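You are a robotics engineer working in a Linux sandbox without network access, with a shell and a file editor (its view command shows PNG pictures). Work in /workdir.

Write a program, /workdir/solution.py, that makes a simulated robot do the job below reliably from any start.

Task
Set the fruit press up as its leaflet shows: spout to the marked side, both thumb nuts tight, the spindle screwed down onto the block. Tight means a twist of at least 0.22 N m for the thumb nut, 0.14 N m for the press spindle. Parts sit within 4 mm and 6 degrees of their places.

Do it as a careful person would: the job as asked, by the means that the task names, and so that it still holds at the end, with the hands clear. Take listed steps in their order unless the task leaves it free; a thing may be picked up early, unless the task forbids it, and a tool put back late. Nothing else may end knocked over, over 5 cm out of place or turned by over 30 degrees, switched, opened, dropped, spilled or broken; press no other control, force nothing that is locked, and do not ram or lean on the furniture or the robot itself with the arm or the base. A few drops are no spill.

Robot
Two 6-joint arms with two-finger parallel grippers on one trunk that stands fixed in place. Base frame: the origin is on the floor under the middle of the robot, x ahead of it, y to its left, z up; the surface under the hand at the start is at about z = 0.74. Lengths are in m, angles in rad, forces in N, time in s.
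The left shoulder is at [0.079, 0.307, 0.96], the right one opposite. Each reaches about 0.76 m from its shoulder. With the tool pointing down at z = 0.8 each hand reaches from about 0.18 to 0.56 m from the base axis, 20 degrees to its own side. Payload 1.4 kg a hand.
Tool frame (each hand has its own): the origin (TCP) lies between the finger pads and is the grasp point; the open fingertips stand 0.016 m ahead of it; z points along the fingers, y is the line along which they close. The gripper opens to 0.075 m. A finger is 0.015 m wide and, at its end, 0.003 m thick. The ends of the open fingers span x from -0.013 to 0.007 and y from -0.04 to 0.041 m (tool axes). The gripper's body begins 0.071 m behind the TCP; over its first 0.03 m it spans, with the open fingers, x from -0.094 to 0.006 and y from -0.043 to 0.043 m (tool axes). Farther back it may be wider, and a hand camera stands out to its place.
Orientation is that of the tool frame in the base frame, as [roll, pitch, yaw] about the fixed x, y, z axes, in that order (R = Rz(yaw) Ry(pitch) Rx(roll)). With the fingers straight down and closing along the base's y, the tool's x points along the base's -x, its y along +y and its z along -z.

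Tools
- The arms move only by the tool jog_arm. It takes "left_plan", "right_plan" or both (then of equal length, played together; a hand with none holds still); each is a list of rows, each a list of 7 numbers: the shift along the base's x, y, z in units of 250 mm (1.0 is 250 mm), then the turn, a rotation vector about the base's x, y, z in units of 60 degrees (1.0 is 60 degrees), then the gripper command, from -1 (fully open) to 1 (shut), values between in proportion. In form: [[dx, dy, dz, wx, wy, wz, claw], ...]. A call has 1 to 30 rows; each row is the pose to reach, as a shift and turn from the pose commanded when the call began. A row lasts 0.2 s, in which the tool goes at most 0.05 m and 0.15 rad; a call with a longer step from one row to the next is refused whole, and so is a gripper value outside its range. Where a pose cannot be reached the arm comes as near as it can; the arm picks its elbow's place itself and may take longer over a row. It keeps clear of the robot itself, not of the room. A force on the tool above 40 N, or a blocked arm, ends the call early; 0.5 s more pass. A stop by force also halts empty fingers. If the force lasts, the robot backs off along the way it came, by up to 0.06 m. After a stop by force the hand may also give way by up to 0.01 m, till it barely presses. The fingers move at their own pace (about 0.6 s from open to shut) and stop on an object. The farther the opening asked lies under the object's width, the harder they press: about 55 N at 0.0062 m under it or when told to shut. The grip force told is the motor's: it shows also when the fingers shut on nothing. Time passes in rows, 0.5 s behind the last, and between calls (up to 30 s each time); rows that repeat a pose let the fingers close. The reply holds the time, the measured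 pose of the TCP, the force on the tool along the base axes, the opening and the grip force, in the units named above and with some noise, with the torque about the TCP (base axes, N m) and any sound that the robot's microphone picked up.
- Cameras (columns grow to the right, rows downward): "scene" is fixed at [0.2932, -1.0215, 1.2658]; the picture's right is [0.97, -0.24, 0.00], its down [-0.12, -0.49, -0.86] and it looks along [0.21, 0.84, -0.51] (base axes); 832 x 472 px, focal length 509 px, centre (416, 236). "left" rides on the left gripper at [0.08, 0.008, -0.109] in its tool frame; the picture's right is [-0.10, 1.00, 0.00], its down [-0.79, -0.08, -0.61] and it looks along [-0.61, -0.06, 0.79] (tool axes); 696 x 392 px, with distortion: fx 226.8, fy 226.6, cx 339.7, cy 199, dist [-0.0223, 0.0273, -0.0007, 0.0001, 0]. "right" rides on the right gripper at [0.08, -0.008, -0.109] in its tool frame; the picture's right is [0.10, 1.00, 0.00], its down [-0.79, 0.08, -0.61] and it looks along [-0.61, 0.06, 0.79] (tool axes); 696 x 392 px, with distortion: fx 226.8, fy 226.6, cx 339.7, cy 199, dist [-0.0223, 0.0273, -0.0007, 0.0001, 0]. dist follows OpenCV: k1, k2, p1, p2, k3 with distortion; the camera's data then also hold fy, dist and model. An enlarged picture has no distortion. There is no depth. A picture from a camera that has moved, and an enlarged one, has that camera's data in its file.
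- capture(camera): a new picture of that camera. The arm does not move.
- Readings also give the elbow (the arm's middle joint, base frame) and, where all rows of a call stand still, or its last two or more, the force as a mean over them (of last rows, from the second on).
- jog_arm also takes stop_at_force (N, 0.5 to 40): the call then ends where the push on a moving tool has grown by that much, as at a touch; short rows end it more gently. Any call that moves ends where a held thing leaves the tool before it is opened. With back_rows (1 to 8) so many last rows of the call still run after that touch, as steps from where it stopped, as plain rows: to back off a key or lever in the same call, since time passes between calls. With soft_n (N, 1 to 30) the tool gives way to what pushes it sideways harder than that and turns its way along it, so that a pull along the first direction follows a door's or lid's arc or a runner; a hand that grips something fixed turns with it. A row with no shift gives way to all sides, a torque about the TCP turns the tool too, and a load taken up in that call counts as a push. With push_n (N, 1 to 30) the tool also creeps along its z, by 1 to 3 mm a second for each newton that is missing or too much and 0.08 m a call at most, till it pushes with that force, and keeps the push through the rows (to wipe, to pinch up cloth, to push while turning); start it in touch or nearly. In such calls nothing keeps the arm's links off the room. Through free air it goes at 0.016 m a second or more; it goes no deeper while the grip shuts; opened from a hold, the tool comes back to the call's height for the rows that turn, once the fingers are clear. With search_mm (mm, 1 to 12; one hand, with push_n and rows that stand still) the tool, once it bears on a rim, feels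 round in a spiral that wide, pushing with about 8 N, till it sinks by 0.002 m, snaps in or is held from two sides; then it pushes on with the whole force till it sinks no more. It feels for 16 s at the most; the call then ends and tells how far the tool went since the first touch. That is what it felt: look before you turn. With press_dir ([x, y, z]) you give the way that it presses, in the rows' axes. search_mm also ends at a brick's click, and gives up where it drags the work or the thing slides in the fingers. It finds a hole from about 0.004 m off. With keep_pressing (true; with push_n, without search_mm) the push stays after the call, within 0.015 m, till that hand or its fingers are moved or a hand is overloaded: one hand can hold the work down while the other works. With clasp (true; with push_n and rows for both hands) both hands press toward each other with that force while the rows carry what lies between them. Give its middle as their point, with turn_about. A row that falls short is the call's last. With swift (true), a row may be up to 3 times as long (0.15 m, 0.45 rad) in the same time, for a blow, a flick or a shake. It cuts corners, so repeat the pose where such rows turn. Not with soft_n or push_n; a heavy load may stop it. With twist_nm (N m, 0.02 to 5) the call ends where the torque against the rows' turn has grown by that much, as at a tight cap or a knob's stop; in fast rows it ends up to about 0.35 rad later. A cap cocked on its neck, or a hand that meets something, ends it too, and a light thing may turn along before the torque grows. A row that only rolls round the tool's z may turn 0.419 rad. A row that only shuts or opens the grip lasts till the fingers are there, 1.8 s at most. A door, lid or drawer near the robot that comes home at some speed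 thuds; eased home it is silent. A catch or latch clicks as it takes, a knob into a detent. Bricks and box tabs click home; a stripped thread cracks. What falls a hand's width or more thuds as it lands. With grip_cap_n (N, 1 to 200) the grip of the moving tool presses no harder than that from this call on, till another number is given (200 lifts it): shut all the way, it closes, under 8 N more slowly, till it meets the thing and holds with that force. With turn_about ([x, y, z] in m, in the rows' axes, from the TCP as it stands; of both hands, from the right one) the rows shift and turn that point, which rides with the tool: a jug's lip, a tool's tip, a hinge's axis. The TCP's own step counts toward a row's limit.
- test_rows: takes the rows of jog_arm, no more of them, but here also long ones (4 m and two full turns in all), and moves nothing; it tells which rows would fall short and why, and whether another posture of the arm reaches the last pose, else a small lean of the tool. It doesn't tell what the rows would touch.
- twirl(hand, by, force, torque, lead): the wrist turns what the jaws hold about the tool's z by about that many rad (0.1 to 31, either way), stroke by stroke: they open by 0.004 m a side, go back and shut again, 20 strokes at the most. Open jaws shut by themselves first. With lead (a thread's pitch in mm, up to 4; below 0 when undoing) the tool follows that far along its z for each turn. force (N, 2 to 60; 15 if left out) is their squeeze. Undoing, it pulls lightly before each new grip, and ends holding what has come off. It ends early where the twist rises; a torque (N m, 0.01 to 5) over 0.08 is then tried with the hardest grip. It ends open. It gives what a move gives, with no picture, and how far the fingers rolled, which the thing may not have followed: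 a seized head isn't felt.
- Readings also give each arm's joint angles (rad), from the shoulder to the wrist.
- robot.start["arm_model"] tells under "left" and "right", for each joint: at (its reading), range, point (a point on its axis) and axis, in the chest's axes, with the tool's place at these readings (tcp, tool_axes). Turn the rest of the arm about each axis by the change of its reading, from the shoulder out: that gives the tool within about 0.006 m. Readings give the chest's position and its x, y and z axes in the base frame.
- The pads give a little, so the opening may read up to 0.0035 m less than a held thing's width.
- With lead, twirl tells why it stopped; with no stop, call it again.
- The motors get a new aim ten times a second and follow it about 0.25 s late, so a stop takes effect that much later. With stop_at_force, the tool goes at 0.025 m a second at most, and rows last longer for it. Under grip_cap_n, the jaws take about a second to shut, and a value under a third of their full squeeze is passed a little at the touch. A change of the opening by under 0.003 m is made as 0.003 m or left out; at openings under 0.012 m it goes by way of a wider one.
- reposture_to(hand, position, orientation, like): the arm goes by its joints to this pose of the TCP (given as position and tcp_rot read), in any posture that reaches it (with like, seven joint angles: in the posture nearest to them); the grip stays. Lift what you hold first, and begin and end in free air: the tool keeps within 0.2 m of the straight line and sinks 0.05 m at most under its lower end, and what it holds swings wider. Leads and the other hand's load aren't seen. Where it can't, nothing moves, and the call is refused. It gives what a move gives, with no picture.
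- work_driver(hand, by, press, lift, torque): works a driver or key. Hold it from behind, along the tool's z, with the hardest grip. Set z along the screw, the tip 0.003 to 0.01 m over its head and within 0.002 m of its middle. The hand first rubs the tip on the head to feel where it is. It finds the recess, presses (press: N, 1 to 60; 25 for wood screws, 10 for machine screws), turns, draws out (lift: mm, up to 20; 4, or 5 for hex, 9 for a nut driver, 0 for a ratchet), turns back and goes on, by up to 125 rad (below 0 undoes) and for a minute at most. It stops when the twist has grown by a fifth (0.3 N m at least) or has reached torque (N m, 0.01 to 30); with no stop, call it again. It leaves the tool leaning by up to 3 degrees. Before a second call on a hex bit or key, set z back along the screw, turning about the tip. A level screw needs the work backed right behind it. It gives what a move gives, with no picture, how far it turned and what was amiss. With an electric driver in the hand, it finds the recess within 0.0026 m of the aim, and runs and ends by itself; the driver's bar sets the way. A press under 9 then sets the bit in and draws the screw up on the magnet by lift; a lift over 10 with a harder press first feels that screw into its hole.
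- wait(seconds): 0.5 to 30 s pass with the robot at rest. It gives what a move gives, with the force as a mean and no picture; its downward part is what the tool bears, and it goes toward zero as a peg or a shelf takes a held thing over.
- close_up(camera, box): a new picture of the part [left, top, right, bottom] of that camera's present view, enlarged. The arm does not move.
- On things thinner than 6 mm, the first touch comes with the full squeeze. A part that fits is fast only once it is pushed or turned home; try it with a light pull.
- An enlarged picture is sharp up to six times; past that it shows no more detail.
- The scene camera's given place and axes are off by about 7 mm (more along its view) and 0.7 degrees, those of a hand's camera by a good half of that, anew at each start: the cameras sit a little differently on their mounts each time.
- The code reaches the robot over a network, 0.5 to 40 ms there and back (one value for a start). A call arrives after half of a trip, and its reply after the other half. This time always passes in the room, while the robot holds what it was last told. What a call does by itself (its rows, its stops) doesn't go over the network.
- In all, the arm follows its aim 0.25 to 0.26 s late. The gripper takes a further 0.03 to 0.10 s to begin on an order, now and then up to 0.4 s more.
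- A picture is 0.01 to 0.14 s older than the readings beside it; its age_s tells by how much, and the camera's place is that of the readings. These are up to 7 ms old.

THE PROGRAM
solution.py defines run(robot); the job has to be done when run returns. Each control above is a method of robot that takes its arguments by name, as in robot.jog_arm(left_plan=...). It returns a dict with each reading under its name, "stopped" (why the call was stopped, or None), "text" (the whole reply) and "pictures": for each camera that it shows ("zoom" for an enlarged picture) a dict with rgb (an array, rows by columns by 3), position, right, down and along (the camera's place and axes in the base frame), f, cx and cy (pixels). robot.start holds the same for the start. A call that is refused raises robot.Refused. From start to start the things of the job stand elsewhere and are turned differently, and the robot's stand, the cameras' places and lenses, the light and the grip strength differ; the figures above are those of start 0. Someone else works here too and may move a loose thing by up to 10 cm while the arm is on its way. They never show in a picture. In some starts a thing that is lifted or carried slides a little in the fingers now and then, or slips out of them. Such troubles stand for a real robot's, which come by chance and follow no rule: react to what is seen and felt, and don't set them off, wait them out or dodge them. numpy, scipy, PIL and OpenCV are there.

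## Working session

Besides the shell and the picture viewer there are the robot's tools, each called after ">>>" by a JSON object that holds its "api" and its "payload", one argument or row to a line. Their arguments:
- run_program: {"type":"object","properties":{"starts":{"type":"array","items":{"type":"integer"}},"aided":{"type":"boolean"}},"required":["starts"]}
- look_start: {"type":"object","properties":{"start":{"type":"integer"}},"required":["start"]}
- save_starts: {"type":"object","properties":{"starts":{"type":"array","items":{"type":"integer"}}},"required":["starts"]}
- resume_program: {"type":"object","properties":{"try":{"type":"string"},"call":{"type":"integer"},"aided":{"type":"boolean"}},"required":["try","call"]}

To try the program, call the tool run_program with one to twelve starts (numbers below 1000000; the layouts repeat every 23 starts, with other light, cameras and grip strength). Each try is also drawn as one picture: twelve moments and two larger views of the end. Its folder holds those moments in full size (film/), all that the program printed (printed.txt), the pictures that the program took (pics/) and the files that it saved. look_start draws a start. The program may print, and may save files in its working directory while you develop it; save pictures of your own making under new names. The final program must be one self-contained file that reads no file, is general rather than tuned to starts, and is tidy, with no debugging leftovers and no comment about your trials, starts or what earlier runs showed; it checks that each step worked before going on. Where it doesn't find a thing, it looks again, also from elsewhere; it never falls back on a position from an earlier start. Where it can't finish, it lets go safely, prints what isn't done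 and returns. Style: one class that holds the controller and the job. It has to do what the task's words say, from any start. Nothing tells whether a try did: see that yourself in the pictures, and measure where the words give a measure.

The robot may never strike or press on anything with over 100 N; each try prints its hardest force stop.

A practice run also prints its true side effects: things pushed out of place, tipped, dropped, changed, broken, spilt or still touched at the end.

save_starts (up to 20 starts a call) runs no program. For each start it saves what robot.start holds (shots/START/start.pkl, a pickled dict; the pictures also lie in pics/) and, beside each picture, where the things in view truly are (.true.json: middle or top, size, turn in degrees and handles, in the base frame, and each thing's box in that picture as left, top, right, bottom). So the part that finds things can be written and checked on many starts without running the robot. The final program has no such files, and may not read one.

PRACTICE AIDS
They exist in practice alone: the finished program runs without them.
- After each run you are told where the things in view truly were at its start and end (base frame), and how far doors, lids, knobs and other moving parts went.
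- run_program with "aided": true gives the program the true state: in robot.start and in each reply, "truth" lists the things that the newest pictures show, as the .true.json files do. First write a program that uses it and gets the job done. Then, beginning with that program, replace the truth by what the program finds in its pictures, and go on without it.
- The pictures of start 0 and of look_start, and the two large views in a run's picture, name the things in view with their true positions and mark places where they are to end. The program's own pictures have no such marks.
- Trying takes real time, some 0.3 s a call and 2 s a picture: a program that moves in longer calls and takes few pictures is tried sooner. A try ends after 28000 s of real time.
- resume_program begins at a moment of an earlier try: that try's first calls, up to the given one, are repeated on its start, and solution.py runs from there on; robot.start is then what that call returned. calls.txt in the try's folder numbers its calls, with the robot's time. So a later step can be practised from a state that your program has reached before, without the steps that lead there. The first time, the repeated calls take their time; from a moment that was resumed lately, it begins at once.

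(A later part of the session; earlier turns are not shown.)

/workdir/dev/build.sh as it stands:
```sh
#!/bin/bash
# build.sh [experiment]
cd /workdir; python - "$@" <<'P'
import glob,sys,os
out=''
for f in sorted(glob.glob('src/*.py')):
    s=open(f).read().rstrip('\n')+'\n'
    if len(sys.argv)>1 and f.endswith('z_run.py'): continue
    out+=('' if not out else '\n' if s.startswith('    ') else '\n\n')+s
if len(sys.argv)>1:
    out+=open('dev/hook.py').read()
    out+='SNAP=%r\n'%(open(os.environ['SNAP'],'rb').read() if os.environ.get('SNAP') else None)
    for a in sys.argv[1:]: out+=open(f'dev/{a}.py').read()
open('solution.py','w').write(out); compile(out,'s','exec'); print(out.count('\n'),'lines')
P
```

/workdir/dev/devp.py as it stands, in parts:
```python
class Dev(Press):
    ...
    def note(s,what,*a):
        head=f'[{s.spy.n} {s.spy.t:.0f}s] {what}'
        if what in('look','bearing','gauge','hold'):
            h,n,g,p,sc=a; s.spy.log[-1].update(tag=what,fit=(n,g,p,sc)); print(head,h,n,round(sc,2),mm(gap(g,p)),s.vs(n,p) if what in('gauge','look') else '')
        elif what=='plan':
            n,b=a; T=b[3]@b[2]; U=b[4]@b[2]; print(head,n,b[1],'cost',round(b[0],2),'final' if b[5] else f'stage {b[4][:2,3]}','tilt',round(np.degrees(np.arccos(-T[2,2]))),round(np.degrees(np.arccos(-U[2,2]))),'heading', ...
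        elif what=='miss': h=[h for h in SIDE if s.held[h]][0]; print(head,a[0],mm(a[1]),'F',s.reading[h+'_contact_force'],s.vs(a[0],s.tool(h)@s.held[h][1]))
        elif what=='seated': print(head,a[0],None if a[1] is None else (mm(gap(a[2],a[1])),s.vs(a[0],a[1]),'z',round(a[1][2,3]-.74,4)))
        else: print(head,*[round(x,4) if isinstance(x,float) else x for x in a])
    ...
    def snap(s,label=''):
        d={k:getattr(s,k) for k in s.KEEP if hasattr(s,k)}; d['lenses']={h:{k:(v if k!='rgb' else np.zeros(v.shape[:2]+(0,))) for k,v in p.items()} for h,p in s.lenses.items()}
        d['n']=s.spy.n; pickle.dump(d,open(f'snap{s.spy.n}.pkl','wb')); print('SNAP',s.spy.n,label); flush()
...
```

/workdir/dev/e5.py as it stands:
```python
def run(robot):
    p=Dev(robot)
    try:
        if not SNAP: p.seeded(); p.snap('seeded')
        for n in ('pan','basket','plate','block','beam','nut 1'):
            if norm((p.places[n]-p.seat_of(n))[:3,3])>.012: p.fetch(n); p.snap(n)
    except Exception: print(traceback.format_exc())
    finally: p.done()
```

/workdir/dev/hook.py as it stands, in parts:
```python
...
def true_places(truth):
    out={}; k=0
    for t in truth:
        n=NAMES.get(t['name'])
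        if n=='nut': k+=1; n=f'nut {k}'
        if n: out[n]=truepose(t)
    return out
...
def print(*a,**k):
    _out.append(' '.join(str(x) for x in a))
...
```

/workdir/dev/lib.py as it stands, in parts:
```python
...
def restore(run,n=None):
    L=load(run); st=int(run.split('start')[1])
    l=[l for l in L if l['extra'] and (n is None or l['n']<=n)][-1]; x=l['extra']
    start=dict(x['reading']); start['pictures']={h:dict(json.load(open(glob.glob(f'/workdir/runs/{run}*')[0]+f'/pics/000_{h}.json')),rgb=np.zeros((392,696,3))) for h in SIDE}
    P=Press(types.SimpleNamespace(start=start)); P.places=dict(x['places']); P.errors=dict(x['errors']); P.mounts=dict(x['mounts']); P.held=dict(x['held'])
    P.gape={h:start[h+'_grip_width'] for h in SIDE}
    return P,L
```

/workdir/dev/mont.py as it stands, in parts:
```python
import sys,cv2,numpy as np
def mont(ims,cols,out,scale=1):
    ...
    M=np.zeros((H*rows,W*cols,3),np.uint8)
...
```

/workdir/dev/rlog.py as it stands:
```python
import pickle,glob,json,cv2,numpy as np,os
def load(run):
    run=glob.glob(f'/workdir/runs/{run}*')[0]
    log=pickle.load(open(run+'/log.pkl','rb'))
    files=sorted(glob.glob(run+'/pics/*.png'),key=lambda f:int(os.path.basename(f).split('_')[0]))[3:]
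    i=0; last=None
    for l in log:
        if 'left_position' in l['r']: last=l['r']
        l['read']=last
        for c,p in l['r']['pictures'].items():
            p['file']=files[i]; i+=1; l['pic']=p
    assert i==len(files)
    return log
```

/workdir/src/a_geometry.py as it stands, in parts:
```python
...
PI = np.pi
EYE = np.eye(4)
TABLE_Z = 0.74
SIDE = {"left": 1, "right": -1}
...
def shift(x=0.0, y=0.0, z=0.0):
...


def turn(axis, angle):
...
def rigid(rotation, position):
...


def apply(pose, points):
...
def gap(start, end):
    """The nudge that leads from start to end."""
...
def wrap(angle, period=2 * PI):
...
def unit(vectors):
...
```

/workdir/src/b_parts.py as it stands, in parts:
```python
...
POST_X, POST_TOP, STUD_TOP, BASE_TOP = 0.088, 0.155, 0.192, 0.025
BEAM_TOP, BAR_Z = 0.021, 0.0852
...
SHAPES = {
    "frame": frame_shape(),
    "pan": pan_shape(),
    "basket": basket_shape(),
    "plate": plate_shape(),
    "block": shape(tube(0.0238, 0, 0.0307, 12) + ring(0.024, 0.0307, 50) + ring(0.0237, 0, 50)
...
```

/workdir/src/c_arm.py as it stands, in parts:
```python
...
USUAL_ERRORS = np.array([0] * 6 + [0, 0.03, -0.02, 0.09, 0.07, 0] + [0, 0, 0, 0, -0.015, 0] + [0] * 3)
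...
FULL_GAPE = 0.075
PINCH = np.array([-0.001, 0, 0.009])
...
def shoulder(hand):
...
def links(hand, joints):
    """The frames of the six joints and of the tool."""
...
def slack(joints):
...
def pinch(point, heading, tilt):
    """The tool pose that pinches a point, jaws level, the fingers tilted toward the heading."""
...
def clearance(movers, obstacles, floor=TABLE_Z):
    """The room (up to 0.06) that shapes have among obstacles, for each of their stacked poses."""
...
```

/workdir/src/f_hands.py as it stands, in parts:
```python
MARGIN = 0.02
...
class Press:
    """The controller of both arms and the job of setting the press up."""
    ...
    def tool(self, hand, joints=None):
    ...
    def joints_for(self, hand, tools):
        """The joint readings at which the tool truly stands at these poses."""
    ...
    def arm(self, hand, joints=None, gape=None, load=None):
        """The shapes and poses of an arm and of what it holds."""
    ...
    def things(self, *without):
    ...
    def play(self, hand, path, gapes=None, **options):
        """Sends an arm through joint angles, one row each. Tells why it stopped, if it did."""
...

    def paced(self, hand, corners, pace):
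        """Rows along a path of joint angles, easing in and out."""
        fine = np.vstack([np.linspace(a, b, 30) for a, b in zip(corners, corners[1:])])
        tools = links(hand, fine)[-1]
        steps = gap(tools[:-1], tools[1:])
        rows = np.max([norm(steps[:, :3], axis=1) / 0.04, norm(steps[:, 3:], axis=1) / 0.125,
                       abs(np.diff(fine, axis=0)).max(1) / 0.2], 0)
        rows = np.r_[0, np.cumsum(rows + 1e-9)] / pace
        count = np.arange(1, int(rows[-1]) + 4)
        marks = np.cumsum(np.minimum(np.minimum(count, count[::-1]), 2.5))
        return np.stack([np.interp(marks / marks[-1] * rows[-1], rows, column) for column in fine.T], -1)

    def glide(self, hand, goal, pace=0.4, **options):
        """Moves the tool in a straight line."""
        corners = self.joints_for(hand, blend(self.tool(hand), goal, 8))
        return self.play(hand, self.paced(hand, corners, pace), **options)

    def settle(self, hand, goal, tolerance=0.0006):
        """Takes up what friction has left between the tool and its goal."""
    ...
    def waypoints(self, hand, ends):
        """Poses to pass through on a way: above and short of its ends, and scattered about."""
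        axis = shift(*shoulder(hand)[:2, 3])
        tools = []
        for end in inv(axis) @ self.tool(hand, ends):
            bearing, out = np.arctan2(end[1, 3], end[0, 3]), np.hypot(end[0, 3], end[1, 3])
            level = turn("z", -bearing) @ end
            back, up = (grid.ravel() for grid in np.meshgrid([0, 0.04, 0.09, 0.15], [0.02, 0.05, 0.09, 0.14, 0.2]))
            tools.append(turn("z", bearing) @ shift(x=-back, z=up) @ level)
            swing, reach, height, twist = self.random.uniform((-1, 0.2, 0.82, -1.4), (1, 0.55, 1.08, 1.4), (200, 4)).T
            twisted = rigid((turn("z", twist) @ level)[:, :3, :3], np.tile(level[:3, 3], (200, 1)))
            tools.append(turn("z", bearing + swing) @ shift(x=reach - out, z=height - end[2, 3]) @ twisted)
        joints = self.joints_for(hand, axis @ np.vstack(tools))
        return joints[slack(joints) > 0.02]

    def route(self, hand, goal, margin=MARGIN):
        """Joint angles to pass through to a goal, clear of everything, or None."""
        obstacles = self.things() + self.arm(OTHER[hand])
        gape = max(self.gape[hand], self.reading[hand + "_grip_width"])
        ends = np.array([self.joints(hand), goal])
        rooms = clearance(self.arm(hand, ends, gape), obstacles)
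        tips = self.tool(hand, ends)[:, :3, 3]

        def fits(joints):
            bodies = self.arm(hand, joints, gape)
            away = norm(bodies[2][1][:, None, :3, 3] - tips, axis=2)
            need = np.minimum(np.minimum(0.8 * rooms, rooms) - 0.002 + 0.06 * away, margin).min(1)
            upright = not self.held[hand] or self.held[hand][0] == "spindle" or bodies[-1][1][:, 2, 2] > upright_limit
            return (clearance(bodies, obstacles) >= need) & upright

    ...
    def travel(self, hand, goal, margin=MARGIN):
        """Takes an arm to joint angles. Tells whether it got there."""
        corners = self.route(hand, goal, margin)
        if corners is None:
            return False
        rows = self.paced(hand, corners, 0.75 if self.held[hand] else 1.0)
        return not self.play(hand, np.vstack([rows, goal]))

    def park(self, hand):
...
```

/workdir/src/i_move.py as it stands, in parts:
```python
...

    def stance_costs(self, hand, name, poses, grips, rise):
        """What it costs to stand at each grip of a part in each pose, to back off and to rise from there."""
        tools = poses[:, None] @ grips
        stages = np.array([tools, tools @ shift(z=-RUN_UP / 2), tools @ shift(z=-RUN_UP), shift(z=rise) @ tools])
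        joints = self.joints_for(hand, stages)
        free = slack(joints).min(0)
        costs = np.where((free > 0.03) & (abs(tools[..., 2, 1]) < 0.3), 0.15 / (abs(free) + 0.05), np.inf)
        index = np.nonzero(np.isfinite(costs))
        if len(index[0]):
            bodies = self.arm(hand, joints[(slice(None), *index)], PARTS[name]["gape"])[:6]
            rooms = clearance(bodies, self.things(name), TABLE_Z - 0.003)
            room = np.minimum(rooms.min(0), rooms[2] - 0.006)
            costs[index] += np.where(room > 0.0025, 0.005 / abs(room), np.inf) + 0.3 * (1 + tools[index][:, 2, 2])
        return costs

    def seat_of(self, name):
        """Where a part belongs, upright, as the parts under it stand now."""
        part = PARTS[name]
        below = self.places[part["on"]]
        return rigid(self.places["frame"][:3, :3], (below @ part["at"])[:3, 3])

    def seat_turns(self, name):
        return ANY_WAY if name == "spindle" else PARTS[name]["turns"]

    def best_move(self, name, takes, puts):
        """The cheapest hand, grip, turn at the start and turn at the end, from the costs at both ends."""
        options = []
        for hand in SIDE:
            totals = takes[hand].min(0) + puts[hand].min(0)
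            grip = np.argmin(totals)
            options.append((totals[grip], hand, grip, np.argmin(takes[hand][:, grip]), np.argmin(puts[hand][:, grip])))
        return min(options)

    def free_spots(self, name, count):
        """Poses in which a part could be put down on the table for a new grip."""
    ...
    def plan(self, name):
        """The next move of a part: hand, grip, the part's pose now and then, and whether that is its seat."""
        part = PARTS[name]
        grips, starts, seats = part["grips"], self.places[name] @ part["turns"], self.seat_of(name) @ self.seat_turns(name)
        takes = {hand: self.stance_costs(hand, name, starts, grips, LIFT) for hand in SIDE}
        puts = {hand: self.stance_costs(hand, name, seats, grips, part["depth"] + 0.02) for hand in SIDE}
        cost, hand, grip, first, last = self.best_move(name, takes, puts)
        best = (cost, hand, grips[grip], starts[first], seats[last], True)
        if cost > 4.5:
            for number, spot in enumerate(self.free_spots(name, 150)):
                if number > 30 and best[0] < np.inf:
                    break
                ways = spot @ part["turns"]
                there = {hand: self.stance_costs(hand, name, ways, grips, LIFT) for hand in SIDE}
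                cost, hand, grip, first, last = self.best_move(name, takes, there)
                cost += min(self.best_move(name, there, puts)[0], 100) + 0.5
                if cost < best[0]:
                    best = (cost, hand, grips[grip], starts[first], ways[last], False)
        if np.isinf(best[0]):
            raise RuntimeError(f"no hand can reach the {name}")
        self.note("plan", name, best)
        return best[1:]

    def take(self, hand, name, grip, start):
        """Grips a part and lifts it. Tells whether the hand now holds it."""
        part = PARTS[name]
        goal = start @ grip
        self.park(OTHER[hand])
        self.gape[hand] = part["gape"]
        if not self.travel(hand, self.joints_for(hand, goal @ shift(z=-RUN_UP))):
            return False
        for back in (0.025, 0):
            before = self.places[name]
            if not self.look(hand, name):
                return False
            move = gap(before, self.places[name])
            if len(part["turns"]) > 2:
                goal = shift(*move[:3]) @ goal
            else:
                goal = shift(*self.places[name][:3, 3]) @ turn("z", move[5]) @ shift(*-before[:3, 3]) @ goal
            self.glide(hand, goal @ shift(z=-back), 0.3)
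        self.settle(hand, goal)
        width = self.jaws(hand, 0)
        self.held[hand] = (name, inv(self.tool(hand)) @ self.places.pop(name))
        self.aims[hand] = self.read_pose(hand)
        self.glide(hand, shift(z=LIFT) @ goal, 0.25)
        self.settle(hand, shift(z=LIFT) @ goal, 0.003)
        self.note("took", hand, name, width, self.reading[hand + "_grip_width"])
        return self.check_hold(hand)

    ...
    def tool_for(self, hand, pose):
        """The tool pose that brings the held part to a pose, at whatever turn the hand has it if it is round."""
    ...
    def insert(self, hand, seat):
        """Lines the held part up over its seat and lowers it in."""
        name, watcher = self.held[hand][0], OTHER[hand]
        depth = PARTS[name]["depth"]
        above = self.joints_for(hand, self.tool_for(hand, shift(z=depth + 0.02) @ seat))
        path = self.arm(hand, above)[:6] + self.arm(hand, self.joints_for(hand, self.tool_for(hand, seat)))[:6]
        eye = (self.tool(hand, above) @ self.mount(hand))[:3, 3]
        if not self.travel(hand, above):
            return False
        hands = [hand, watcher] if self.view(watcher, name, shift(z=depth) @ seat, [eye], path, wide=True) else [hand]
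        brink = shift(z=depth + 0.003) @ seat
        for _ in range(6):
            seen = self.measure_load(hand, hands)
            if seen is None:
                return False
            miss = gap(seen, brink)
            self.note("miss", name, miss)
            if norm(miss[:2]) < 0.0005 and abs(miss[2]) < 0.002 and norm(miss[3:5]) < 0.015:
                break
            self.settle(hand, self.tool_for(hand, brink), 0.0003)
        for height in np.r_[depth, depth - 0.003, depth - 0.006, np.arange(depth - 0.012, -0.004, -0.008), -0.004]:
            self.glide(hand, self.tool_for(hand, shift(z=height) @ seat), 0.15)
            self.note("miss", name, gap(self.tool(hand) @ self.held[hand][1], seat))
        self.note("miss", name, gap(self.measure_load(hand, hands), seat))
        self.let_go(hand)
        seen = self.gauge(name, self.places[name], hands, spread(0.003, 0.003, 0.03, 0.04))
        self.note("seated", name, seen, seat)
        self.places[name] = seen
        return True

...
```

```bash
cd /workdir && cat > src/e_grips.py <<'P'
# How the parts are gripped and where they go.

TILTS = np.radians([-30, -20, -10, 0, 10, 20, 30, 40, 45, 50])
ANY_WAY = turn("z", np.arange(24) * PI / 12)
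EITHER_WAY = turn("z", np.array([0, PI]))
ONE_WAY = EYE[None]
RUN_UP, LIFT, HOVER = 0.05, 0.035, 0.015
EXITS = unit(np.array([(0, 0, 1), (0, -0.6, 0.8), (0, -0.9, 0.4), (0, -1, 0)]))[:, None] * np.arange(9)[:, None] * 0.02


def grips(poses, width, penalty=0.0):
    """Tool poses in a part's axes, each with the width between the jaws and a cost."""
    return [(pose, width, penalty) for pose in poses]


def wall_grips(radius, z, bearings, width):
    return [grip for bearing in np.radians(bearings) for side in (-1, 1)
            for grip in grips(turn("z", bearing) @ pinch((radius, 0, z), side * PI / 2, TILTS[2:]), width)]


def beam_grips():
    return [grip for x in (-0.06, -0.045, -0.03, -0.015, 0, 0.02, 0.04)
            for grip in grips(pinch((x, 0, 0.012), 0, TILTS), 0.036, 300 * x * x)]


def spindle_grips():
    shank = shift(z=0.047) @ turn("z", np.radians([[75], [90], [105]])) @ pinch(
        (0, 0, 0), 0, np.radians([-105, -90, -75, -60, -50, -40, 60, 70, 80, 90, 100, 110, 120, 130, 140]))
    lying = shift(z=BAR_Z) @ turn("x", -PI / 2)
    bar = np.vstack([lying @ pinch((x, 0, 0.003), 0, TILTS[3:]) for x in (-0.02, 0.02)])
    return grips(shank.reshape(-1, 4, 4) @ shift(z=-0.003), 0.012) + grips(bar, 0.013, 1.0)


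def handling(choices, turns, on, at, depth):
    """How a part is handled: its grips, the turns that leave it alike, what it sits on, where, and how deep in."""
    poses, widths, penalties = (np.array(column) for column in zip(*choices))
    return dict(grips=poses, widths=widths, penalties=penalties, gape=min(widths.max() + 0.02, FULL_GAPE),
                turns=turns, on=on, at=at, depth=depth)


NUT_GRIPS = grips(pinch((0, 0, 0.0155), 0, TILTS), 0.033)
PARTS = {
    "pan": handling(wall_grips(0.0645, 0.0145, range(-60, 241, 15), 0.003), ONE_WAY, "frame", shift(z=BASE_TOP), 0.012),
    "basket": handling(wall_grips(0.0476, 0.076, [0], 0.007), ANY_WAY, "pan", shift(z=0.004), 0.018),
    "plate": handling(grips(pinch((0, 0, 0.0235), 0, TILTS), 0.025), ANY_WAY, "basket", shift(z=0.062), 0.023),
    "block": handling(grips(pinch((0, 0, 0.02), 0, TILTS), 0.048), ANY_WAY, "plate", shift(z=0.012), 0.016),
    "beam": handling(beam_grips(), EITHER_WAY, "frame", shift(z=POST_TOP), STUD_TOP - POST_TOP),
    "nut 1": handling(NUT_GRIPS, ANY_WAY, "frame", shift(-POST_X, 0, STUD_TOP - 0.008), 0.008),
    "nut 2": handling(NUT_GRIPS, ANY_WAY, "frame", shift(POST_X, 0, STUD_TOP - 0.008), 0.008),
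    "spindle": handling(spindle_grips(), EITHER_WAY, "beam", shift(z=-0.008), 0.03),
}
P
python - <<'P'
s=open('src/i_move.py').read()
a=s.index("    def stance_costs"); b=s.index("    def seat_of")
s=s[:a]+'''    def stance_costs(self, hand, name, poses, rise):
        """What it costs to stand at each grip of a part in each pose, to back off and to rise from there."""
        part = PARTS[name]
        tools = poses[:, None] @ part["grips"]
        stages = np.array([tools, tools @ shift(z=-RUN_UP / 2), tools @ shift(z=-RUN_UP), shift(z=rise) @ tools])
        joints = self.joints_for(hand, stages)
        free = slack(joints).min(0)
        costs = np.where((free > 0.03) & (abs(tools[..., 2, 1]) < 0.3), 0.15 / (abs(free) + 0.05), np.inf)
        index = np.nonzero(np.isfinite(costs))
        if len(index[0]):
            bodies = self.arm(hand, joints[(slice(None), *index)], part["gape"])[:6]
            rooms = clearance(bodies, self.things(name), TABLE_Z - 0.003)
            room = np.minimum(rooms.min(0), rooms[2] - 0.006)
            costs[index] += np.where(room > 0.0025, 0.005 / abs(room), np.inf) + 0.3 * (1 + tools[index][:, 2, 2])
        return costs + part["penalties"] / 2

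    def seat_costs(self, hand, name, seats):
        """The stance costs at a seat, for grips that also leave a straight way between it and free air."""
        part = PARTS[name]
        costs = self.stance_costs(hand, name, seats, part["depth"] + HOVER)
        index = np.nonzero(np.isfinite(costs))
        if len(index[0]):
            offsets = EXITS @ self.places["frame"][:3, :3].T + [0, 0, part["depth"] + HOVER]
            poses = rigid(np.eye(3), offsets)[:, :, None] @ seats[index[0]]
            joints = self.joints_for(hand, poses @ part["grips"][index[1]])
            bodies = self.arm(hand, joints, part["gape"])[:6] + [(SHAPES[name], poses)]
            rooms = np.where(slack(joints) > 0.03, clearance(bodies, self.things(name)), 0)
            room = np.where(rooms > MARGIN, np.minimum.accumulate(rooms, axis=1), 0).max((0, 1))
            costs[index] += np.where(room > 0.006, 0.004 / (abs(room) + 1e-9), np.inf)
        return costs

'''+s[b:]
a=s.index("        part = PARTS[name]\n        grips, starts"); b=s.index("        if np.isinf(best[0]):")
s=s[:a]+'''        part = PARTS[name]
        starts, seats = self.places[name] @ part["turns"], self.seat_of(name) @ self.seat_turns(name)
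        takes = {hand: self.stance_costs(hand, name, starts, LIFT) for hand in SIDE}
        puts = {hand: self.seat_costs(hand, name, seats) for hand in SIDE}
        cost, hand, grip, first, last = self.best_move(name, takes, puts)
        best = (cost, hand, grip, starts[first], seats[last], True)
        if cost > 4.5:
            for number, spot in enumerate(self.free_spots(name, 200)):
                if number > 50 and best[0] < 50:
                    break
                ways = spot @ part["turns"]
                there = {hand: self.stance_costs(hand, name, ways, LIFT) for hand in SIDE}
                cost, hand, grip, first, last = self.best_move(name, takes, there)
                cost += min(self.best_move(name, there, puts)[0], 100) + 0.5
                if cost < best[0]:
                    best = (cost, hand, grip, starts[first], ways[last], False)
'''+s[b:]
s=s.replace("goal = start @ grip\n","goal = start @ part[\"grips\"][grip]\n")
s=s.replace("shift(z=depth + 0.02) @ seat))","shift(z=depth + HOVER) @ seat))")
open('src/i_move.py','w').write(s)

s=open('src/f_hands.py').read()
a=s.index("    def paced"); b=s.index("    def glide")
s=s[:a]+'''    def paced(self, hand, corners, pace, obstacles=None):
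        """Rows along a path of joint angles, easing in and out, and slower where obstacles are near."""
        fine = np.vstack([np.linspace(a, b, 30) for a, b in zip(corners, corners[1:])])
        tools = links(hand, fine)[-1]
        steps = gap(tools[:-1], tools[1:])
        rows = np.max([norm(steps[:, :3], axis=1) / 0.04, norm(steps[:, 3:], axis=1) / 0.125,
                       abs(np.diff(fine, axis=0)).max(1) / 0.2], 0)
        if obstacles:
            rows /= np.clip(clearance(self.arm(hand, fine[1:]), obstacles) / 0.04, 0.3, 1)
        rows = np.r_[0, np.cumsum(rows + 1e-9)] / pace
        count = np.arange(1, int(rows[-1]) + 4)
        marks = np.cumsum(np.minimum(np.minimum(count, count[::-1]), 2.5))
        return np.stack([np.interp(marks / marks[-1] * rows[-1], rows, column) for column in fine.T], -1)

'''+s[b:]
s=s.replace("""            bearing, out = np.arctan2(end[1, 3], end[0, 3]), np.hypot(end[0, 3], end[1, 3])
""","""            tools.append(rigid(np.eye(3), EXITS[:, 1:].reshape(-1, 3) @ self.places["frame"][:3, :3].T) @ end)
            bearing, out = np.arctan2(end[1, 3], end[0, 3]), np.hypot(end[0, 3], end[1, 3])
""")
s=s.replace("""        rows = self.paced(hand, corners, 0.75 if self.held[hand] else 1.0)
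        return not self.play(hand, np.vstack([rows, goal]))
""","""        legs = zip(corners, corners[1:]) if self.held[hand] else [corners]
        for leg in legs:
            rows = self.paced(hand, leg, 0.75 if self.held[hand] else 1.0, self.things())
            if self.play(hand, np.vstack([rows, leg[-1]])):
                return False
            if self.held[hand]:
                self.settle(hand, self.tool(hand, leg[-1]), 0.003)
        return True
""")
open('src/f_hands.py','w').write(s)
s=open('dev/devp.py').read()
s=s.replace("n,b=a; T=b[3]@b[2]; U=b[4]@b[2]; print(head,n,b[1],","n,b=a; G=PARTS[n]['grips'][b[2]]; T=b[3]@G; U=b[4]@G; print(head,n,b[1],'at',apply(G,PINCH)[0],")
open('dev/devp.py','w').write(s)
P
cat > dev/t11.py <<'P'
from lib import *
import types
T=json.load(open('truth.json'))
only=os.environ.get('ONLY','').split(',')
for st in map(int,sys.argv[1:]):
    start=pickle.load(open(f'../shots/{st}/start.pkl','rb')); P=Press(types.SimpleNamespace(start=start)); P.errors={h:USUAL_ERRORS for h in SIDE}
    P.places=true_places(T[str(st)]); P.places.setdefault('frame',shift(.495,-.25,.74)@turn('z',-PI/2)); out=[]; t=time.time(); cost=[]
    for y in np.arange(.21,.4,.01):
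        Lf=P.places['frame']@shift(.05,y,0)
        if clearance([(SHAPES[n],p) for n,p in P.places.items()],[(SHAPES['leaflet'],Lf)],0)>.015: break
    P.places['leaflet']=Lf; out.append(f'y{y:.2f}')
    P.note=lambda w,n,b: cost.append(b[0])
    for n in PARTS:
        if n not in P.places or (only[0] and n not in only): P.places[n]=P.seat_of(n); continue
        o=n+':'
        for k in range(4):
            try: h,g,a,b,final=P.plan(n)
            except RuntimeError as e: o+='FAIL'; P.places[n]=P.seat_of(n); break
            G=PARTS[n]['grips'][g]; tl=lambda M:np.degrees(np.arccos(-M[2,2]))*np.sign(-M[2,0]+1e-6)
            o+=f'{h[0]}{cost[-1]:.1f}/{tl(a@G):.0f}'+(f'/{apply(G,PINCH)[0,0]*1000:.0f}' if n=='beam' else f'>{tl(b@G):.0f}' if n=='spindle' else '')+' '; P.places[n]=b
            if final: break
        out.append(o)
    print(st,' '.join(out),round(time.time()-t),flush=True)
P
dev/build.sh devp e5; cd dev; (OMP_NUM_THREADS=1 python t11.py 0 1 2 3 4 5 6 7 8 9 > /tmp/a.txt 2>&1 &  OMP_NUM_THREADS=1 python t11.py 10 11 12 13 14 15 16 17 18 19 > /tmp/b.txt 2>&1; wait); cat /tmp/a.txt /tmp/b.txt
```

```text
1213 lines
0 y0.21 pan:l4.4/0 r2.4/40  basket:r1.0/-10  plate:r1.3/30  block:l1.9/50  beam:FAIL nut 1:r1.8/30  nut 2:r1.8/30  spindle:r2.4/-5>80  38
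1 y0.21 pan:l2.3/40  basket:l1.0/50  plate:l1.5/40  block:r1.8/40  beam:FAIL nut 1:r1.9/30  nut 2:r1.8/20  spindle:r2.3/-5>80  27
2 y0.21 pan:l3.7/40  basket:r0.9/40  plate:l1.3/30  block:r1.7/30  beam:r2.1/45/0  nut 1:l2.0/50  nut 2:r1.8/30  spindle:r2.4/-5>80  14
3 y0.21 pan:l3.5/30  basket:r0.9/40  plate:l1.3/30  block:l1.9/50  beam:r2.3/45/0  nut 1:l1.9/45  nut 2:r1.9/30  spindle:r4.7/-20>-20 r2.1/-25>60  17
4 y0.21 pan:l2.3/40  basket:r0.9/40  plate:l1.4/40  block:r1.7/30  beam:FAIL nut 1:r1.8/30  nut 2:r1.8/30  spindle:r2.1/-25>60  27
5 y0.22 pan:l1.9/10  basket:l2.2/50  plate:l1.6/-10  block:l1.7/10  beam:l2.0/30/0  nut 1:l1.7/20  nut 2:l1.8/30  spindle:l2.7/35>-50  15
6 y0.32 pan:r2.3/40  basket:r1.0/-10  plate:r1.4/40  block:r1.9/50  beam:r4.5/20/40  nut 1:r1.8/30  nut 2:r1.8/30  spindle:FAIL 25
7 y0.22 pan:l3.0/45  basket:r0.9/40  plate:l1.4/45  block:l1.8/40  beam:r2.2/-20/20  nut 1:r1.9/40  nut 2:r1.8/30  spindle:r2.2/-5>80  12
8 y0.21 pan:r2.6/30  basket:r1.1/30  plate:r1.6/50  block:r1.8/40  beam:r3.3/30/20  nut 1:r1.8/30  nut 2:r1.8/30  spindle:r4.3/45>-40  11
9 y0.21 pan:r2.4/30  basket:r1.0/-10  plate:l1.6/50  block:r1.7/30  beam:r2.2/40/0  nut 1:r1.8/30  nut 2:r1.8/20  spindle:FAIL 20
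10 y0.21 pan:l4.3/40  basket:r1.0/-10  plate:l1.6/45  block:r1.7/30  beam:FAIL nut 1:r1.8/30  nut 2:r1.8/30  spindle:FAIL 33
11 y0.21 pan:l2.5/40  basket:r0.9/40  plate:l1.3/30  block:l1.7/40  beam:l2.1/50/0  nut 1:r2.0/45  nut 2:r1.8/30  spindle:r2.5/5>90  13
12 y0.21 pan:r2.8/20  basket:r1.0/40  plate:r1.2/30  block:r1.7/20  beam:FAIL nut 1:r1.8/30  nut 2:r1.8/30  spindle:FAIL 33
13 y0.21 pan:l2.4/40  basket:r0.9/40  plate:l1.5/40  block:l1.9/50  beam:FAIL nut 1:r1.9/30  nut 2:r1.8/30  spindle:r2.5/5>90  26
14 y0.22 pan:l2.4/40  basket:r1.1/-10  plate:l1.4/40  block:l1.9/50  beam:r2.7/-20/0  nut 1:r1.9/40  nut 2:r1.8/30  spindle:FAIL 20
15 y0.21 pan:r2.6/40  basket:l1.1/45  plate:r1.4/40  block:l1.8/50  beam:FAIL nut 1:r1.9/30  nut 2:r1.8/30  spindle:r3.1/5>90  28
16 y0.21 pan:l2.4/40  basket:r0.9/40  plate:l1.5/30  block:l1.7/30  beam:r2.0/50/0  nut 1:l2.0/50  nut 2:r1.8/30  spindle:FAIL 21
17 y0.21 pan:l2.3/40  basket:r0.9/40  plate:l1.5/40  block:l1.8/45  beam:FAIL nut 1:r2.0/45  nut 2:r1.8/30  spindle:r2.2/-25>60  21
18 y0.21 pan:l2.7/40  basket:r0.9/40  plate:l1.4/40  block:l1.8/40  beam:r2.1/40/0  nut 1:r1.9/40  nut 2:r1.8/30  spindle:r3.1/35>-50  13
19 y0.21 pan:l2.3/40  basket:r1.0/50  plate:l1.3/30  block:l1.8/30  beam:r5.8/30/0 l2.9/50/-15  nut 1:l2.0/50  nut 2:r1.9/40  spindle:r2.1/-5>80  12
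```

```bash
cd /workdir/dev; python - <<'P'
from lib import *
T=json.load(open('truth.json'))
for st in range(20):
    pl=true_places(T[str(st)]); o=f'{st:2d} '
    for n,ax in (('beam',0),('spindle',2),('pan',1),('basket',0),('plate',0),('block',0),('rest',0)):
        if n not in pl: continue
        P=pl[n]; c=apply(P,SHAPES[n]['middle'])[0]
        h=min(SIDE,key=lambda h:norm(c[:2]-shoulder(h)[:2,3])); d=c[:2]-shoulder(h)[:2,3]
        a=np.degrees(wrap(np.arctan2(P[1,ax],P[0,ax])-np.arctan2(d[1],d[0]),PI if n!='spindle' else 2*PI))
        o+=f'| {n} {h[0]} r{norm(d):.2f}'+(f' a{a:4.0f} ({c[0]:.2f},{c[1]:.2f})' if n in('beam','spindle') else '')
    print(o)
P
```

```text
 0 | beam r r0.55 a -84 (0.60,-0.39)| spindle r r0.43 a -37 (0.40,-0.57)| pan l r0.57| basket r r0.22| plate l r0.37| block l r0.50| rest r r0.43
 1 | beam r r0.60 a  90 (0.66,-0.23)| spindle r r0.43 a -35 (0.47,-0.44)| pan l r0.55| basket r r0.26| plate l r0.33| block l r0.31| rest r r0.32
 2 | beam r r0.34 a  60 (0.31,-0.53)| spindle r r0.45 a -41 (0.49,-0.42)| pan l r0.52| basket r r0.49| plate l r0.48| block l r0.34| rest r r0.31
 3 | beam r r0.54 a  -3 (0.60,-0.34)| spindle r r0.33 a 100 (0.25,-0.03)| pan l r0.23| basket r r0.53| plate l r0.43| block l r0.64| rest r r0.30
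 4 | beam r r0.58 a  78 (0.62,-0.43)| spindle r r0.33 a  95 (0.34,-0.46)| pan l r0.51| basket r r0.34| plate l r0.41| block l r0.40| rest r r0.47
 5 | beam l r0.55 a -42 (0.60,0.39)| spindle l r0.48 a 164 (0.53,0.20)| pan l r0.42| basket l r0.69| plate l r0.20| block l r0.31| rest l r0.52
 6 | beam r r0.50 a -68 (0.53,-0.47)| spindle r r0.71 a-127 (0.76,-0.42)| pan l r0.50| basket r r0.19| plate l r0.26| block l r0.43| rest r r0.42
 7 | beam r r0.25 a  70 (0.31,-0.31)| spindle r r0.43 a -93 (0.49,-0.31)| pan l r0.29| basket r r0.58| plate l r0.61| block l r0.49| rest r r0.40
 8 | beam r r0.55 a -60 (0.55,-0.55)| spindle r r0.39 a 164 (0.43,-0.42)| pan l r0.50| basket r r0.24| plate l r0.42| block r r0.60| rest r r0.54
 9 | beam r r0.53 a -38 (0.56,-0.46)| spindle r r0.62 a  63 (0.54,-0.68)| pan l r0.29| basket r r0.20| plate l r0.47| block l r0.46| rest r r0.36
10 | beam r r0.55 a  86 (0.58,-0.47)| spindle r r0.43 a  36 (0.37,-0.60)| pan l r0.53| basket r r0.22| plate l r0.42| block l r0.40| rest r r0.40
11 | beam r r0.28 a -76 (0.34,-0.29)| spindle r r0.48 a  26 (0.54,-0.38)| pan l r0.33| basket r r0.48| plate l r0.35| block l r0.53| rest r r0.38
12 | beam r r0.59 a  82 (0.63,-0.15)| spindle r r0.65 a 145 (0.55,-0.73)| pan r r0.52| basket r r0.27| plate l r0.33| block r r0.37| rest r r0.46
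13 | beam r r0.60 a -64 (0.62,-0.53)| spindle r r0.45 a  -4 (0.51,-0.33)| pan l r0.42| basket r r0.56| plate l r0.40| block l r0.64| rest r r0.34
14 | beam r r0.52 a -65 (0.58,-0.30)| spindle r r0.56 a  93 (0.59,-0.49)| pan l r0.43| basket r r0.20| plate l r0.35| block l r0.65| rest r r0.34
15 | beam r r0.62 a -76 (0.66,-0.47)| spindle r r0.52 a  84 (0.52,-0.54)| pan l r0.47| basket r r0.24| plate l r0.30| block l r0.58| rest r r0.37
16 | beam r r0.58 a   2 (0.64,-0.36)| spindle r r0.56 a  77 (0.60,-0.18)| pan l r0.38| basket r r0.45| plate l r0.23| block l r0.47| rest r r0.29
17 | beam r r0.59 a  89 (0.65,-0.39)| spindle r r0.52 a-107 (0.56,-0.44)| pan l r0.42| basket r r0.44| plate l r0.30| block l r0.55| rest r r0.37
18 | beam r r0.59 a  -3 (0.64,-0.37)| spindle r r0.43 a-173 (0.40,-0.56)| pan l r0.52| basket r r0.37| plate l r0.35| block l r0.48| rest r r0.40
19 | beam r r0.55 a -54 (0.61,-0.34)| spindle r r0.26 a  30 (0.32,-0.33)| pan l r0.45| basket r r0.63| plate l r0.50| block l r0.37| rest r r0.40
```

```bash
cd /workdir && python - <<'P'
s=open('src/e_grips.py').read()
a=s.index("def beam_grips"); b=s.index("def handling")
s=s[:a]+'''def beam_grips():
    """Level grips across the beam, and grips that lean outward to fetch it from afar."""
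    level = [grip for x in (-0.06, -0.045, -0.03, -0.015, 0, 0.02, 0.04)
             for grip in grips(pinch((x, 0, 0.012), 0, TILTS), 0.036, 300 * x * x)]
    leaning = [grip for x in (-0.06, -0.03, 0, 0.03, 0.06) for lean in np.radians([-21, -17, -12, -7, 7, 12, 17, 21])
               for grip in grips(shift(x, 0, 0.008 + 0.03 * abs(lean)) @ turn("x", lean) @ pinch((0, 0, 0), 0, TILTS[1:8:2]),
                                 0.036, ROUGH + 8 * abs(lean) + 300 * x * x)]
    return level + leaning


def spindle_grips():
    """Grips on the shank, and grips on the handle to fetch it from afar."""
    tilts = np.radians([-105, -90, -75, -60, -50, -40, 60, 70, 80, 90, 100, 110, 120, 130, 140])
    shank = shift(z=0.047) @ turn("z", np.radians([[75], [90], [105]])) @ pinch((0, 0, 0), 0, tilts) @ shift(z=-0.003)
    handle = np.vstack([shift(z=BAR_Z) @ turn("x", -PI / 2) @ turn("z", way) @ shift(x, 0, 0.003) @ turn("z", skew)
                        @ pinch((0, 0, 0), 0, TILTS[4:]) for way in (0, PI) for x in (-0.021, 0.021) for skew in (-0.4, 0, 0.4)])
    return grips(shank.reshape(-1, 4, 4), 0.012) + grips(handle, 0.013, ROUGH)


'''+s[b:]
s=s.replace("RUN_UP, LIFT, HOVER = 0.05, 0.035, 0.015\n","RUN_UP, LIFT, HOVER = 0.05, 0.035, 0.015\nROUGH = 1.5\n")
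open('src/e_grips.py','w').write(s)
s=open('src/i_move.py').read()
s=s.replace("(abs(tools[..., 2, 1]) < 0.3)","(abs(tools[..., 2, 1]) < 0.4)")
s=s.replace("""        costs = self.stance_costs(hand, name, seats, part["depth"] + HOVER)
""","""        costs = self.stance_costs(hand, name, seats, part["depth"] + HOVER)
        costs[:, part["penalties"] >= ROUGH] = np.inf
""")
open('src/i_move.py','w').write(s)
P
cd dev; export ONLY=beam,spindle; (OMP_NUM_THREADS=1 python t11.py 0 1 4 6 8 9 3 > /tmp/a.txt 2>&1 &  OMP_NUM_THREADS=1 python t11.py 10 12 13 14 15 16 17 > /tmp/b.txt 2>&1; wait); cat /tmp/a.txt /tmp/b.txt
```

```text
0 y0.21 beam:r8.4/7/0 r2.2/-20/0  spindle:r2.4/-5>80  18
1 y0.21 beam:r10.2/21/0 r2.1/40/0  spindle:r2.3/-5>80  18
4 y0.21 beam:r9.1/12/0 r2.1/-20/20  spindle:r2.1/-25>60  17
6 y0.32 beam:r4.5/20/40  spindle:r6.7/48>48 l2.1/-5>80  22
8 y0.21 beam:r3.3/30/20  spindle:r4.3/45>-40  3
9 y0.21 beam:r2.2/40/0  spindle:r6.7/47>47 l2.2/-15>70  8
3 y0.21 beam:r2.3/45/0  spindle:r4.7/-20>-20 r2.1/-25>60  10
10 y0.21 beam:r8.5/7/0 r2.2/-20/0  spindle:r5.9/13>13 l2.1/-5>80  22
12 y0.21 beam:r10.1/17/0 r2.6/-10/-15  spindle:r6.7/48>48 r2.3/-5>80  21
13 y0.21 beam:r9.7/-23/0 r2.2/-20/0  spindle:r2.5/5>90  17
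14 y0.22 beam:r2.7/-20/0  spindle:r6.2/22>22 r2.2/-5>80  9
15 y0.21 beam:r10.6/21/30 r2.2/40/0  spindle:r3.1/5>90  17
16 y0.21 beam:r2.0/50/0  spindle:r6.2/22>22 r2.2/-15>70  10
17 y0.21 beam:r10.7/17/0 r2.9/50/0  spindle:r2.2/-25>60  13
```

```bash
cd /workdir && dev/build.sh devp e5
```

```text
1221 lines
```

>>> {"api": "run_program", "payload": {
  "starts": [2],
  "aided": true
}}

```text
start 2: the program ran to its end; ended at 105 s after 63 calls; force stops 0; side effects: press pan is still touched; picture: runs/009_start2/film.png
truly, at the start (base frame, m): juice pan middle [0.582, 0.252, 0.751], turned 44.0 degrees; slatted press basket middle [0.541, -0.216, 0.782], turned 11.0 degrees; pressing plate middle [0.505, 0.474, 0.754], turned -31.0 degrees; packing block middle [0.344, 0.115, 0.756], turned 156.0 degrees; cross beam middle [0.309, -0.531, 0.751], turned -163.0 degrees; thumb nut middle [0.362, -0.27, 0.793], turned -83.0 degrees; thumb nut middle [0.368, -0.319, 0.793], turned -83.0 degrees; press spindle middle [0.493, -0.414, 0.748], turned 34.0 degrees; spindle rest middle [0.369, -0.324, 0.761], turned -83.0 degrees; press frame middle [0.495, 0.0, 0.833], turned -90.0 degrees
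truly, at the end (base frame, m): juice pan middle [0.414, 0.24, 0.784], turned -33.0 degrees; slatted press basket middle [0.541, -0.216, 0.782], turned 11.0 degrees; pressing plate middle [0.505, 0.474, 0.754], turned -31.0 degrees; packing block middle [0.344, 0.115, 0.756], turned 156.0 degrees; cross beam middle [0.309, -0.531, 0.751], turned -163.0 degrees; thumb nut middle [0.362, -0.27, 0.793], turned -83.0 degrees; thumb nut middle [0.368, -0.319, 0.793], turned -83.0 degrees; press spindle middle [0.493, -0.414, 0.748], turned 34.0 degrees; press frame middle [0.495, 0.0, 0.833], turned -90.0 degrees; spindle rest middle [0.369, -0.324, 0.761], turned -83.0 degrees
```

```bash
cd /workdir && cat runs/009*/dev.txt | cut -c1-200
```

```text
fingers 0.7446048003971452
fingers 0.734055485121044
frame [-0.8, 0.1, 0.0, 0.0, 0.0, -0.1]
SNAP 28 seeded
[28 52s] plan pan left at [-0.0456  0.0456  0.0145] cost 4.24 stage [0.4311 0.2529] tilt 0 0 heading 89 8
[30 65s] look left pan 0.75 [2.8, -4.1, 1.4, 0.2, 0.0, 0.2] vs true [2.8, -4.1, 1.4, 0.2, 0.0, 0.2]
[32 67s] look left pan 0.75 [0.4, 0.0, 0.0, 0.1, -0.0, 0.0] vs true [3.2, -4.1, 1.4, 0.3, 0.0, 0.3]
[41 76s] took left pan 0.0021 0.0021
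[42 76s] hold left pan 0.75 [-1.0, 3.8, -0.3, -0.1, 0.0, 3.0] 
[49 89s] look left pan 0.72 [-0.4, -0.9, -0.6, -0.2, 0.4, 0.1] vs true [2.1, -1.9, 0.8, 0.1, -0.3, 0.0]
[49 89s] plan pan left at [ 0.0456 -0.0456  0.0145] cost 2.25 final tilt 40 40 heading 8 -45
[51 94s] look left pan 0.73 [-0.2, -0.1, -2.1, 0.1, 0.2, -0.3] vs true [1.9, -1.9, -1.3, 0.2, -0.1, -0.3]
[53 95s] look left pan 0.74 [0.4, 1.8, -0.3, 0.1, 0.0, 0.3] vs true [2.4, -0.2, -1.6, 0.3, -0.1, -0.0]
[62 105s] took left pan 0.0018 0.0018
[63 105s] hold left pan 0.67 [-4.8, -1.0, -0.4, -1.1, 0.1, 2.8] 
Traceback (most recent call last):
  File "solution.py", line 1219, in run
    if norm((p.places[n]-p.seat_of(n))[:3,3])>.012: p.fetch(n); p.snap(n)
                                                    ~~~~~~~^^^
  File "solution.py", line 1132, in fetch
    raise RuntimeError("insert")
RuntimeError: insert

real 109 sim 104.7 calls 63 in calls 86
```

```bash
cd /workdir/dev; python - <<'P'
from lib import *
P,L=restore('009_start2')
h='left'; seat=P.seat_of('pan')
ab=P.joints_for(h,P.tool_for(h,shift(z=.027)@seat)); t=time.time()
ends=np.array([P.joints(h),ab]); obs=P.things()+P.arm('right')
T=P.tool(h,ab); print(T, P.tool(h),ends)
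for d in ([0,0,0],[0,0,.01],[0,0,.03],[0,0,.06],[0,0,.1],[0,0,.15],[0,0,.2],[-.02,0,0],[-.05,0,0],[-.1,0,0],[-.15,0,0],[-.1,0,.05]):
    q=P.joints_for(h,shift(*d)@T); print(d,slack(q).round(2),[round(float(clearance([b],obs)),3) for b in P.arm(h,q)])
print([round(float(clearance([b],obs)),3) for b in P.arm(h)])
print(P.route(h,ab),time.time()-t)
P
```

```text
[[-0.5446  0.7045  0.4551  0.4442]
 [ 0.5384  0.7097 -0.4543 -0.0408]
 [-0.6431 -0.0024 -0.7658  0.8126]
 [ 0.      0.      0.      1.    ]] [[-0.7617 -0.1323  0.6343  0.432 ]
 [-0.102   0.9912  0.0841  0.1888]
 [-0.6399 -0.0006 -0.7685  0.7926]
 [ 0.      0.      0.      1.    ]] [[-0.3801  0.3955  2.2908 -0.1441 -0.3224 -0.3817]
 [-0.71    0.6759  1.7183  0.0707  0.0466  0.0784]]
[0, 0, 0] 1.24 [0.06, 0.06, 0.028, 0.022, 0.022, 0.06, 0.014]
[0, 0, 0.01] 1.23 [0.06, 0.06, 0.028, 0.022, 0.022, 0.06, 0.014]
[0, 0, 0.03] 1.2 [0.06, 0.06, 0.033, 0.023, 0.023, 0.06, 0.014]
[0, 0, 0.06] 1.15 [0.06, 0.06, 0.053, 0.034, 0.034, 0.06, 0.014]
[0, 0, 0.1] 1.05 [0.06, 0.06, 0.06, 0.048, 0.048, 0.06, 0.014]
[0, 0, 0.15] 0.9 [0.06, 0.06, 0.06, 0.055, 0.055, 0.06, 0.022]
[0, 0, 0.2] 0.68 [0.06, 0.06, 0.06, 0.06, 0.06, 0.06, 0.06]
[-0.02, 0, 0] 1.25 [0.06, 0.06, 0.041, 0.026, 0.024, 0.06, 0.016]
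[-0.05, 0, 0] 1.14 [0.06, 0.06, 0.06, 0.033, 0.032, 0.06, 0.016]
[-0.1, 0, 0] 0.97 [0.06, 0.06, 0.06, 0.057, 0.056, 0.041, 0.015]
[-0.15, 0, 0] 0.84 [0.06, 0.06, 0.015, 0.057, 0.056, -0.009, 0.024]
[-0.1, 0, 0.05] 1.05 [0.06, 0.06, 0.06, 0.06, 0.06, 0.041, 0.059]
[0.06, 0.06, 0.055, 0.036, 0.036, 0.055, 0.032]
None 4.347175359725952
```

```bash
cd /workdir/dev; python - <<'P'
from lib import *
P,L=restore('009_start2')
h='left'; seat=P.seat_of('pan')
ab=P.joints_for(h,P.tool_for(h,shift(z=.027)@seat)); t=time.time()
ends=np.array([P.joints(h),ab]); obs=P.things()+P.arm('right')
n=P.waypoints(h,ends); print(len(n))
b=P.arm(h,n); c=clearance(b,obs); print((c>.02).sum(), (b[-1][1][:,2,2]>.93).sum())
print(b[2][1].shape, P.arm(h,ends)[-1][1][:,2,2], P.arm(h,ends)[2][1][:,:3,3], P.tool(h,ends)[:,:3,3])
print(clearance(P.arm(h,ends),obs))
P
```

```text
459
324 459
(459, 4, 4) [1. 1.] [[ 0.432   0.1888  0.7926]
 [ 0.4442 -0.0408  0.8126]] [[ 0.432   0.1888  0.7926]
 [ 0.4442 -0.0408  0.8126]]
[0.0318 0.0138]
```

```bash
cd /workdir && python - <<'P'
s=open('src/f_hands.py').read()
s=s.replace("""    def route(self, hand, goal, margin=MARGIN):
        \"\"\"Joint angles to pass through to a goal, clear of everything, or None.\"\"\"
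""","""    def route(self, hand, goal, margin, widening):
        \"\"\"Joint angles to pass through to a goal, or None. The room kept widens from that at its ends to the margin.\"\"\"
""")
s=s.replace("- 0.002 + 0.06 * away, margin)","- 0.002 + widening * away, margin)")
s=s.replace("""        corners = self.route(hand, goal, margin)
        if corners is None:
""","""        routes = (self.route(hand, goal, margin, widening) for widening in (0.15, 0.05, 0.02, 0.005))
        corners = next((route for route in routes if route is not None), None)
        if corners is None:
""")
open('src/f_hands.py','w').write(s)
s=open('dev/e5.py').read()
s=s.replace("    except Exception: print(traceback.format_exc())","    except Exception: print(traceback.format_exc()); p.snap('error')")
open('dev/e5.py','w').write(s)
P
ls runs/009_start2; SNAP=runs/009_start2/snap28.pkl dev/build.sh devp e5
```

```text
calls.txt
dev.txt
film
film.png
log.pkl
pics
printed.txt
snap28.pkl
solution.py
1222 lines
```

>>> {"api": "resume_program", "payload": {
  "try": "009_start2",
  "call": 28,
  "aided": true
}}

```text
start 2: the program ran to its end; ended at 104 s after 35 calls; force stops 0; side effects: press pan is still touched; picture: runs/010_start2/film.png
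truly, at the start (base frame, m): juice pan middle [0.582, 0.252, 0.751], turned 44.0 degrees; slatted press basket middle [0.541, -0.216, 0.782], turned 11.0 degrees; pressing plate middle [0.505, 0.474, 0.754], turned -31.0 degrees; packing block middle [0.344, 0.115, 0.756], turned 156.0 degrees; cross beam middle [0.309, -0.531, 0.751], turned -163.0 degrees; thumb nut middle [0.362, -0.27, 0.793], turned -83.0 degrees; thumb nut middle [0.368, -0.319, 0.793], turned -83.0 degrees; press spindle middle [0.493, -0.414, 0.748], turned 34.0 degrees; spindle rest middle [0.369, -0.324, 0.761], turned -83.0 degrees; press frame middle [0.495, 0.0, 0.833], turned -90.0 degrees
truly, at the end (base frame, m): juice pan middle [0.415, 0.24, 0.784], turned -32.0 degrees; slatted press basket middle [0.541, -0.216, 0.782], turned 11.0 degrees; pressing plate middle [0.505, 0.474, 0.754], turned -31.0 degrees; packing block middle [0.344, 0.115, 0.756], turned 156.0 degrees; cross beam middle [0.309, -0.531, 0.751], turned -163.0 degrees; thumb nut middle [0.362, -0.27, 0.793], turned -83.0 degrees; thumb nut middle [0.368, -0.319, 0.793], turned -83.0 degrees; press spindle middle [0.493, -0.414, 0.748], turned 34.0 degrees; press frame middle [0.495, 0.0, 0.833], turned -90.0 degrees; spindle rest middle [0.369, -0.324, 0.761], turned -83.0 degrees
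```

```bash
cd /workdir && cat runs/010*/dev.txt | cut -c1-200
```

```text
[28 0s] plan pan left at [-0.0456  0.0456  0.0145] cost 4.24 stage [0.4311 0.2529] tilt 0 0 heading 89 8
[30 64s] look left pan 0.75 [2.9, -4.2, 1.3, 0.2, 0.0, 0.2] vs true [2.9, -4.2, 1.3, 0.2, 0.0, 0.2]
[32 66s] look left pan 0.74 [0.2, -0.2, -0.3, 0.1, 0.1, 0.1] vs true [3.1, -4.3, 1.0, 0.3, 0.1, 0.3]
[41 75s] took left pan 0.0024 0.0024
[42 75s] hold left pan 0.76 [-0.5, 3.2, 0.5, -0.0, -0.1, 2.1] 
[49 88s] look left pan 0.74 [-0.1, 0.2, -1.5, -0.1, 0.3, 0.1] vs true [1.5, -2.2, 0.8, 0.1, 0.0, 0.2]
[49 88s] plan pan left at [ 0.0456 -0.0456  0.0145] cost 2.25 final tilt 40 40 heading 8 -45
[51 93s] look left pan 0.73 [0.6, -0.2, -2.2, 0.2, -0.1, -0.3] vs true [2.1, -2.4, -1.4, 0.3, -0.1, -0.1]
[53 94s] look left pan 0.73 [-0.1, 1.8, -0.3, 0.1, 0.0, 0.4] vs true [2.1, -0.7, -1.7, 0.3, -0.1, 0.3]
[62 104s] took left pan 0.0018 0.0018
[63 104s] hold left pan 0.76 [-5.1, -0.5, -0.8, -0.5, 0.2, 4.9] 
Traceback (most recent call last):
  File "solution.py", line 1220, in run
    if norm((p.places[n]-p.seat_of(n))[:3,3])>.012: p.fetch(n); p.snap(n)
                                                    ~~~~~~~^^^
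  File "solution.py", line 1133, in fetch
    raise RuntimeError("insert")
RuntimeError: insert

SNAP 63 error
real 73 sim 103.8 calls 63 in calls 46
```

```bash
cd /workdir/dev; python - <<'P'
from lib import *
P,L=restore('009_start2')
h='left'; seat=P.seat_of('pan')
ab=P.joints_for(h,P.tool_for(h,shift(z=.027)@seat)); t=time.time()
ends=np.array([P.joints(h),ab]); obs=P.things()+P.arm('right')
for w in (.15,.05,.02,.005): print(w,P.route(h,ab,.02,w),time.time()-t)
T=P.tool(h,ab)
q=P.joints_for(h,shift(z=np.array([0,.02,.04,.08,.16,.2]))@T)
for a,b in zip(q,q[1:]): print(clearance(P.arm(h,np.linspace(a,b,6)),obs))
P
```

```text
0.15 None 3.8633527755737305
0.05 None 7.855729818344116
0.02 None 11.723751544952393
0.005 None 15.455560207366943
[0.0138 0.0139 0.0139 0.0139 0.0139 0.0138]
[0.0138 0.0139 0.0139 0.0139 0.0139 0.0138]
[0.0138 0.0141 0.0142 0.0142 0.0141 0.0138]
[0.0138 0.0135 0.0164 0.0164 0.0184 0.0288]
[0.0288 0.0353 0.042  0.0492 0.0567 0.06  ]
```

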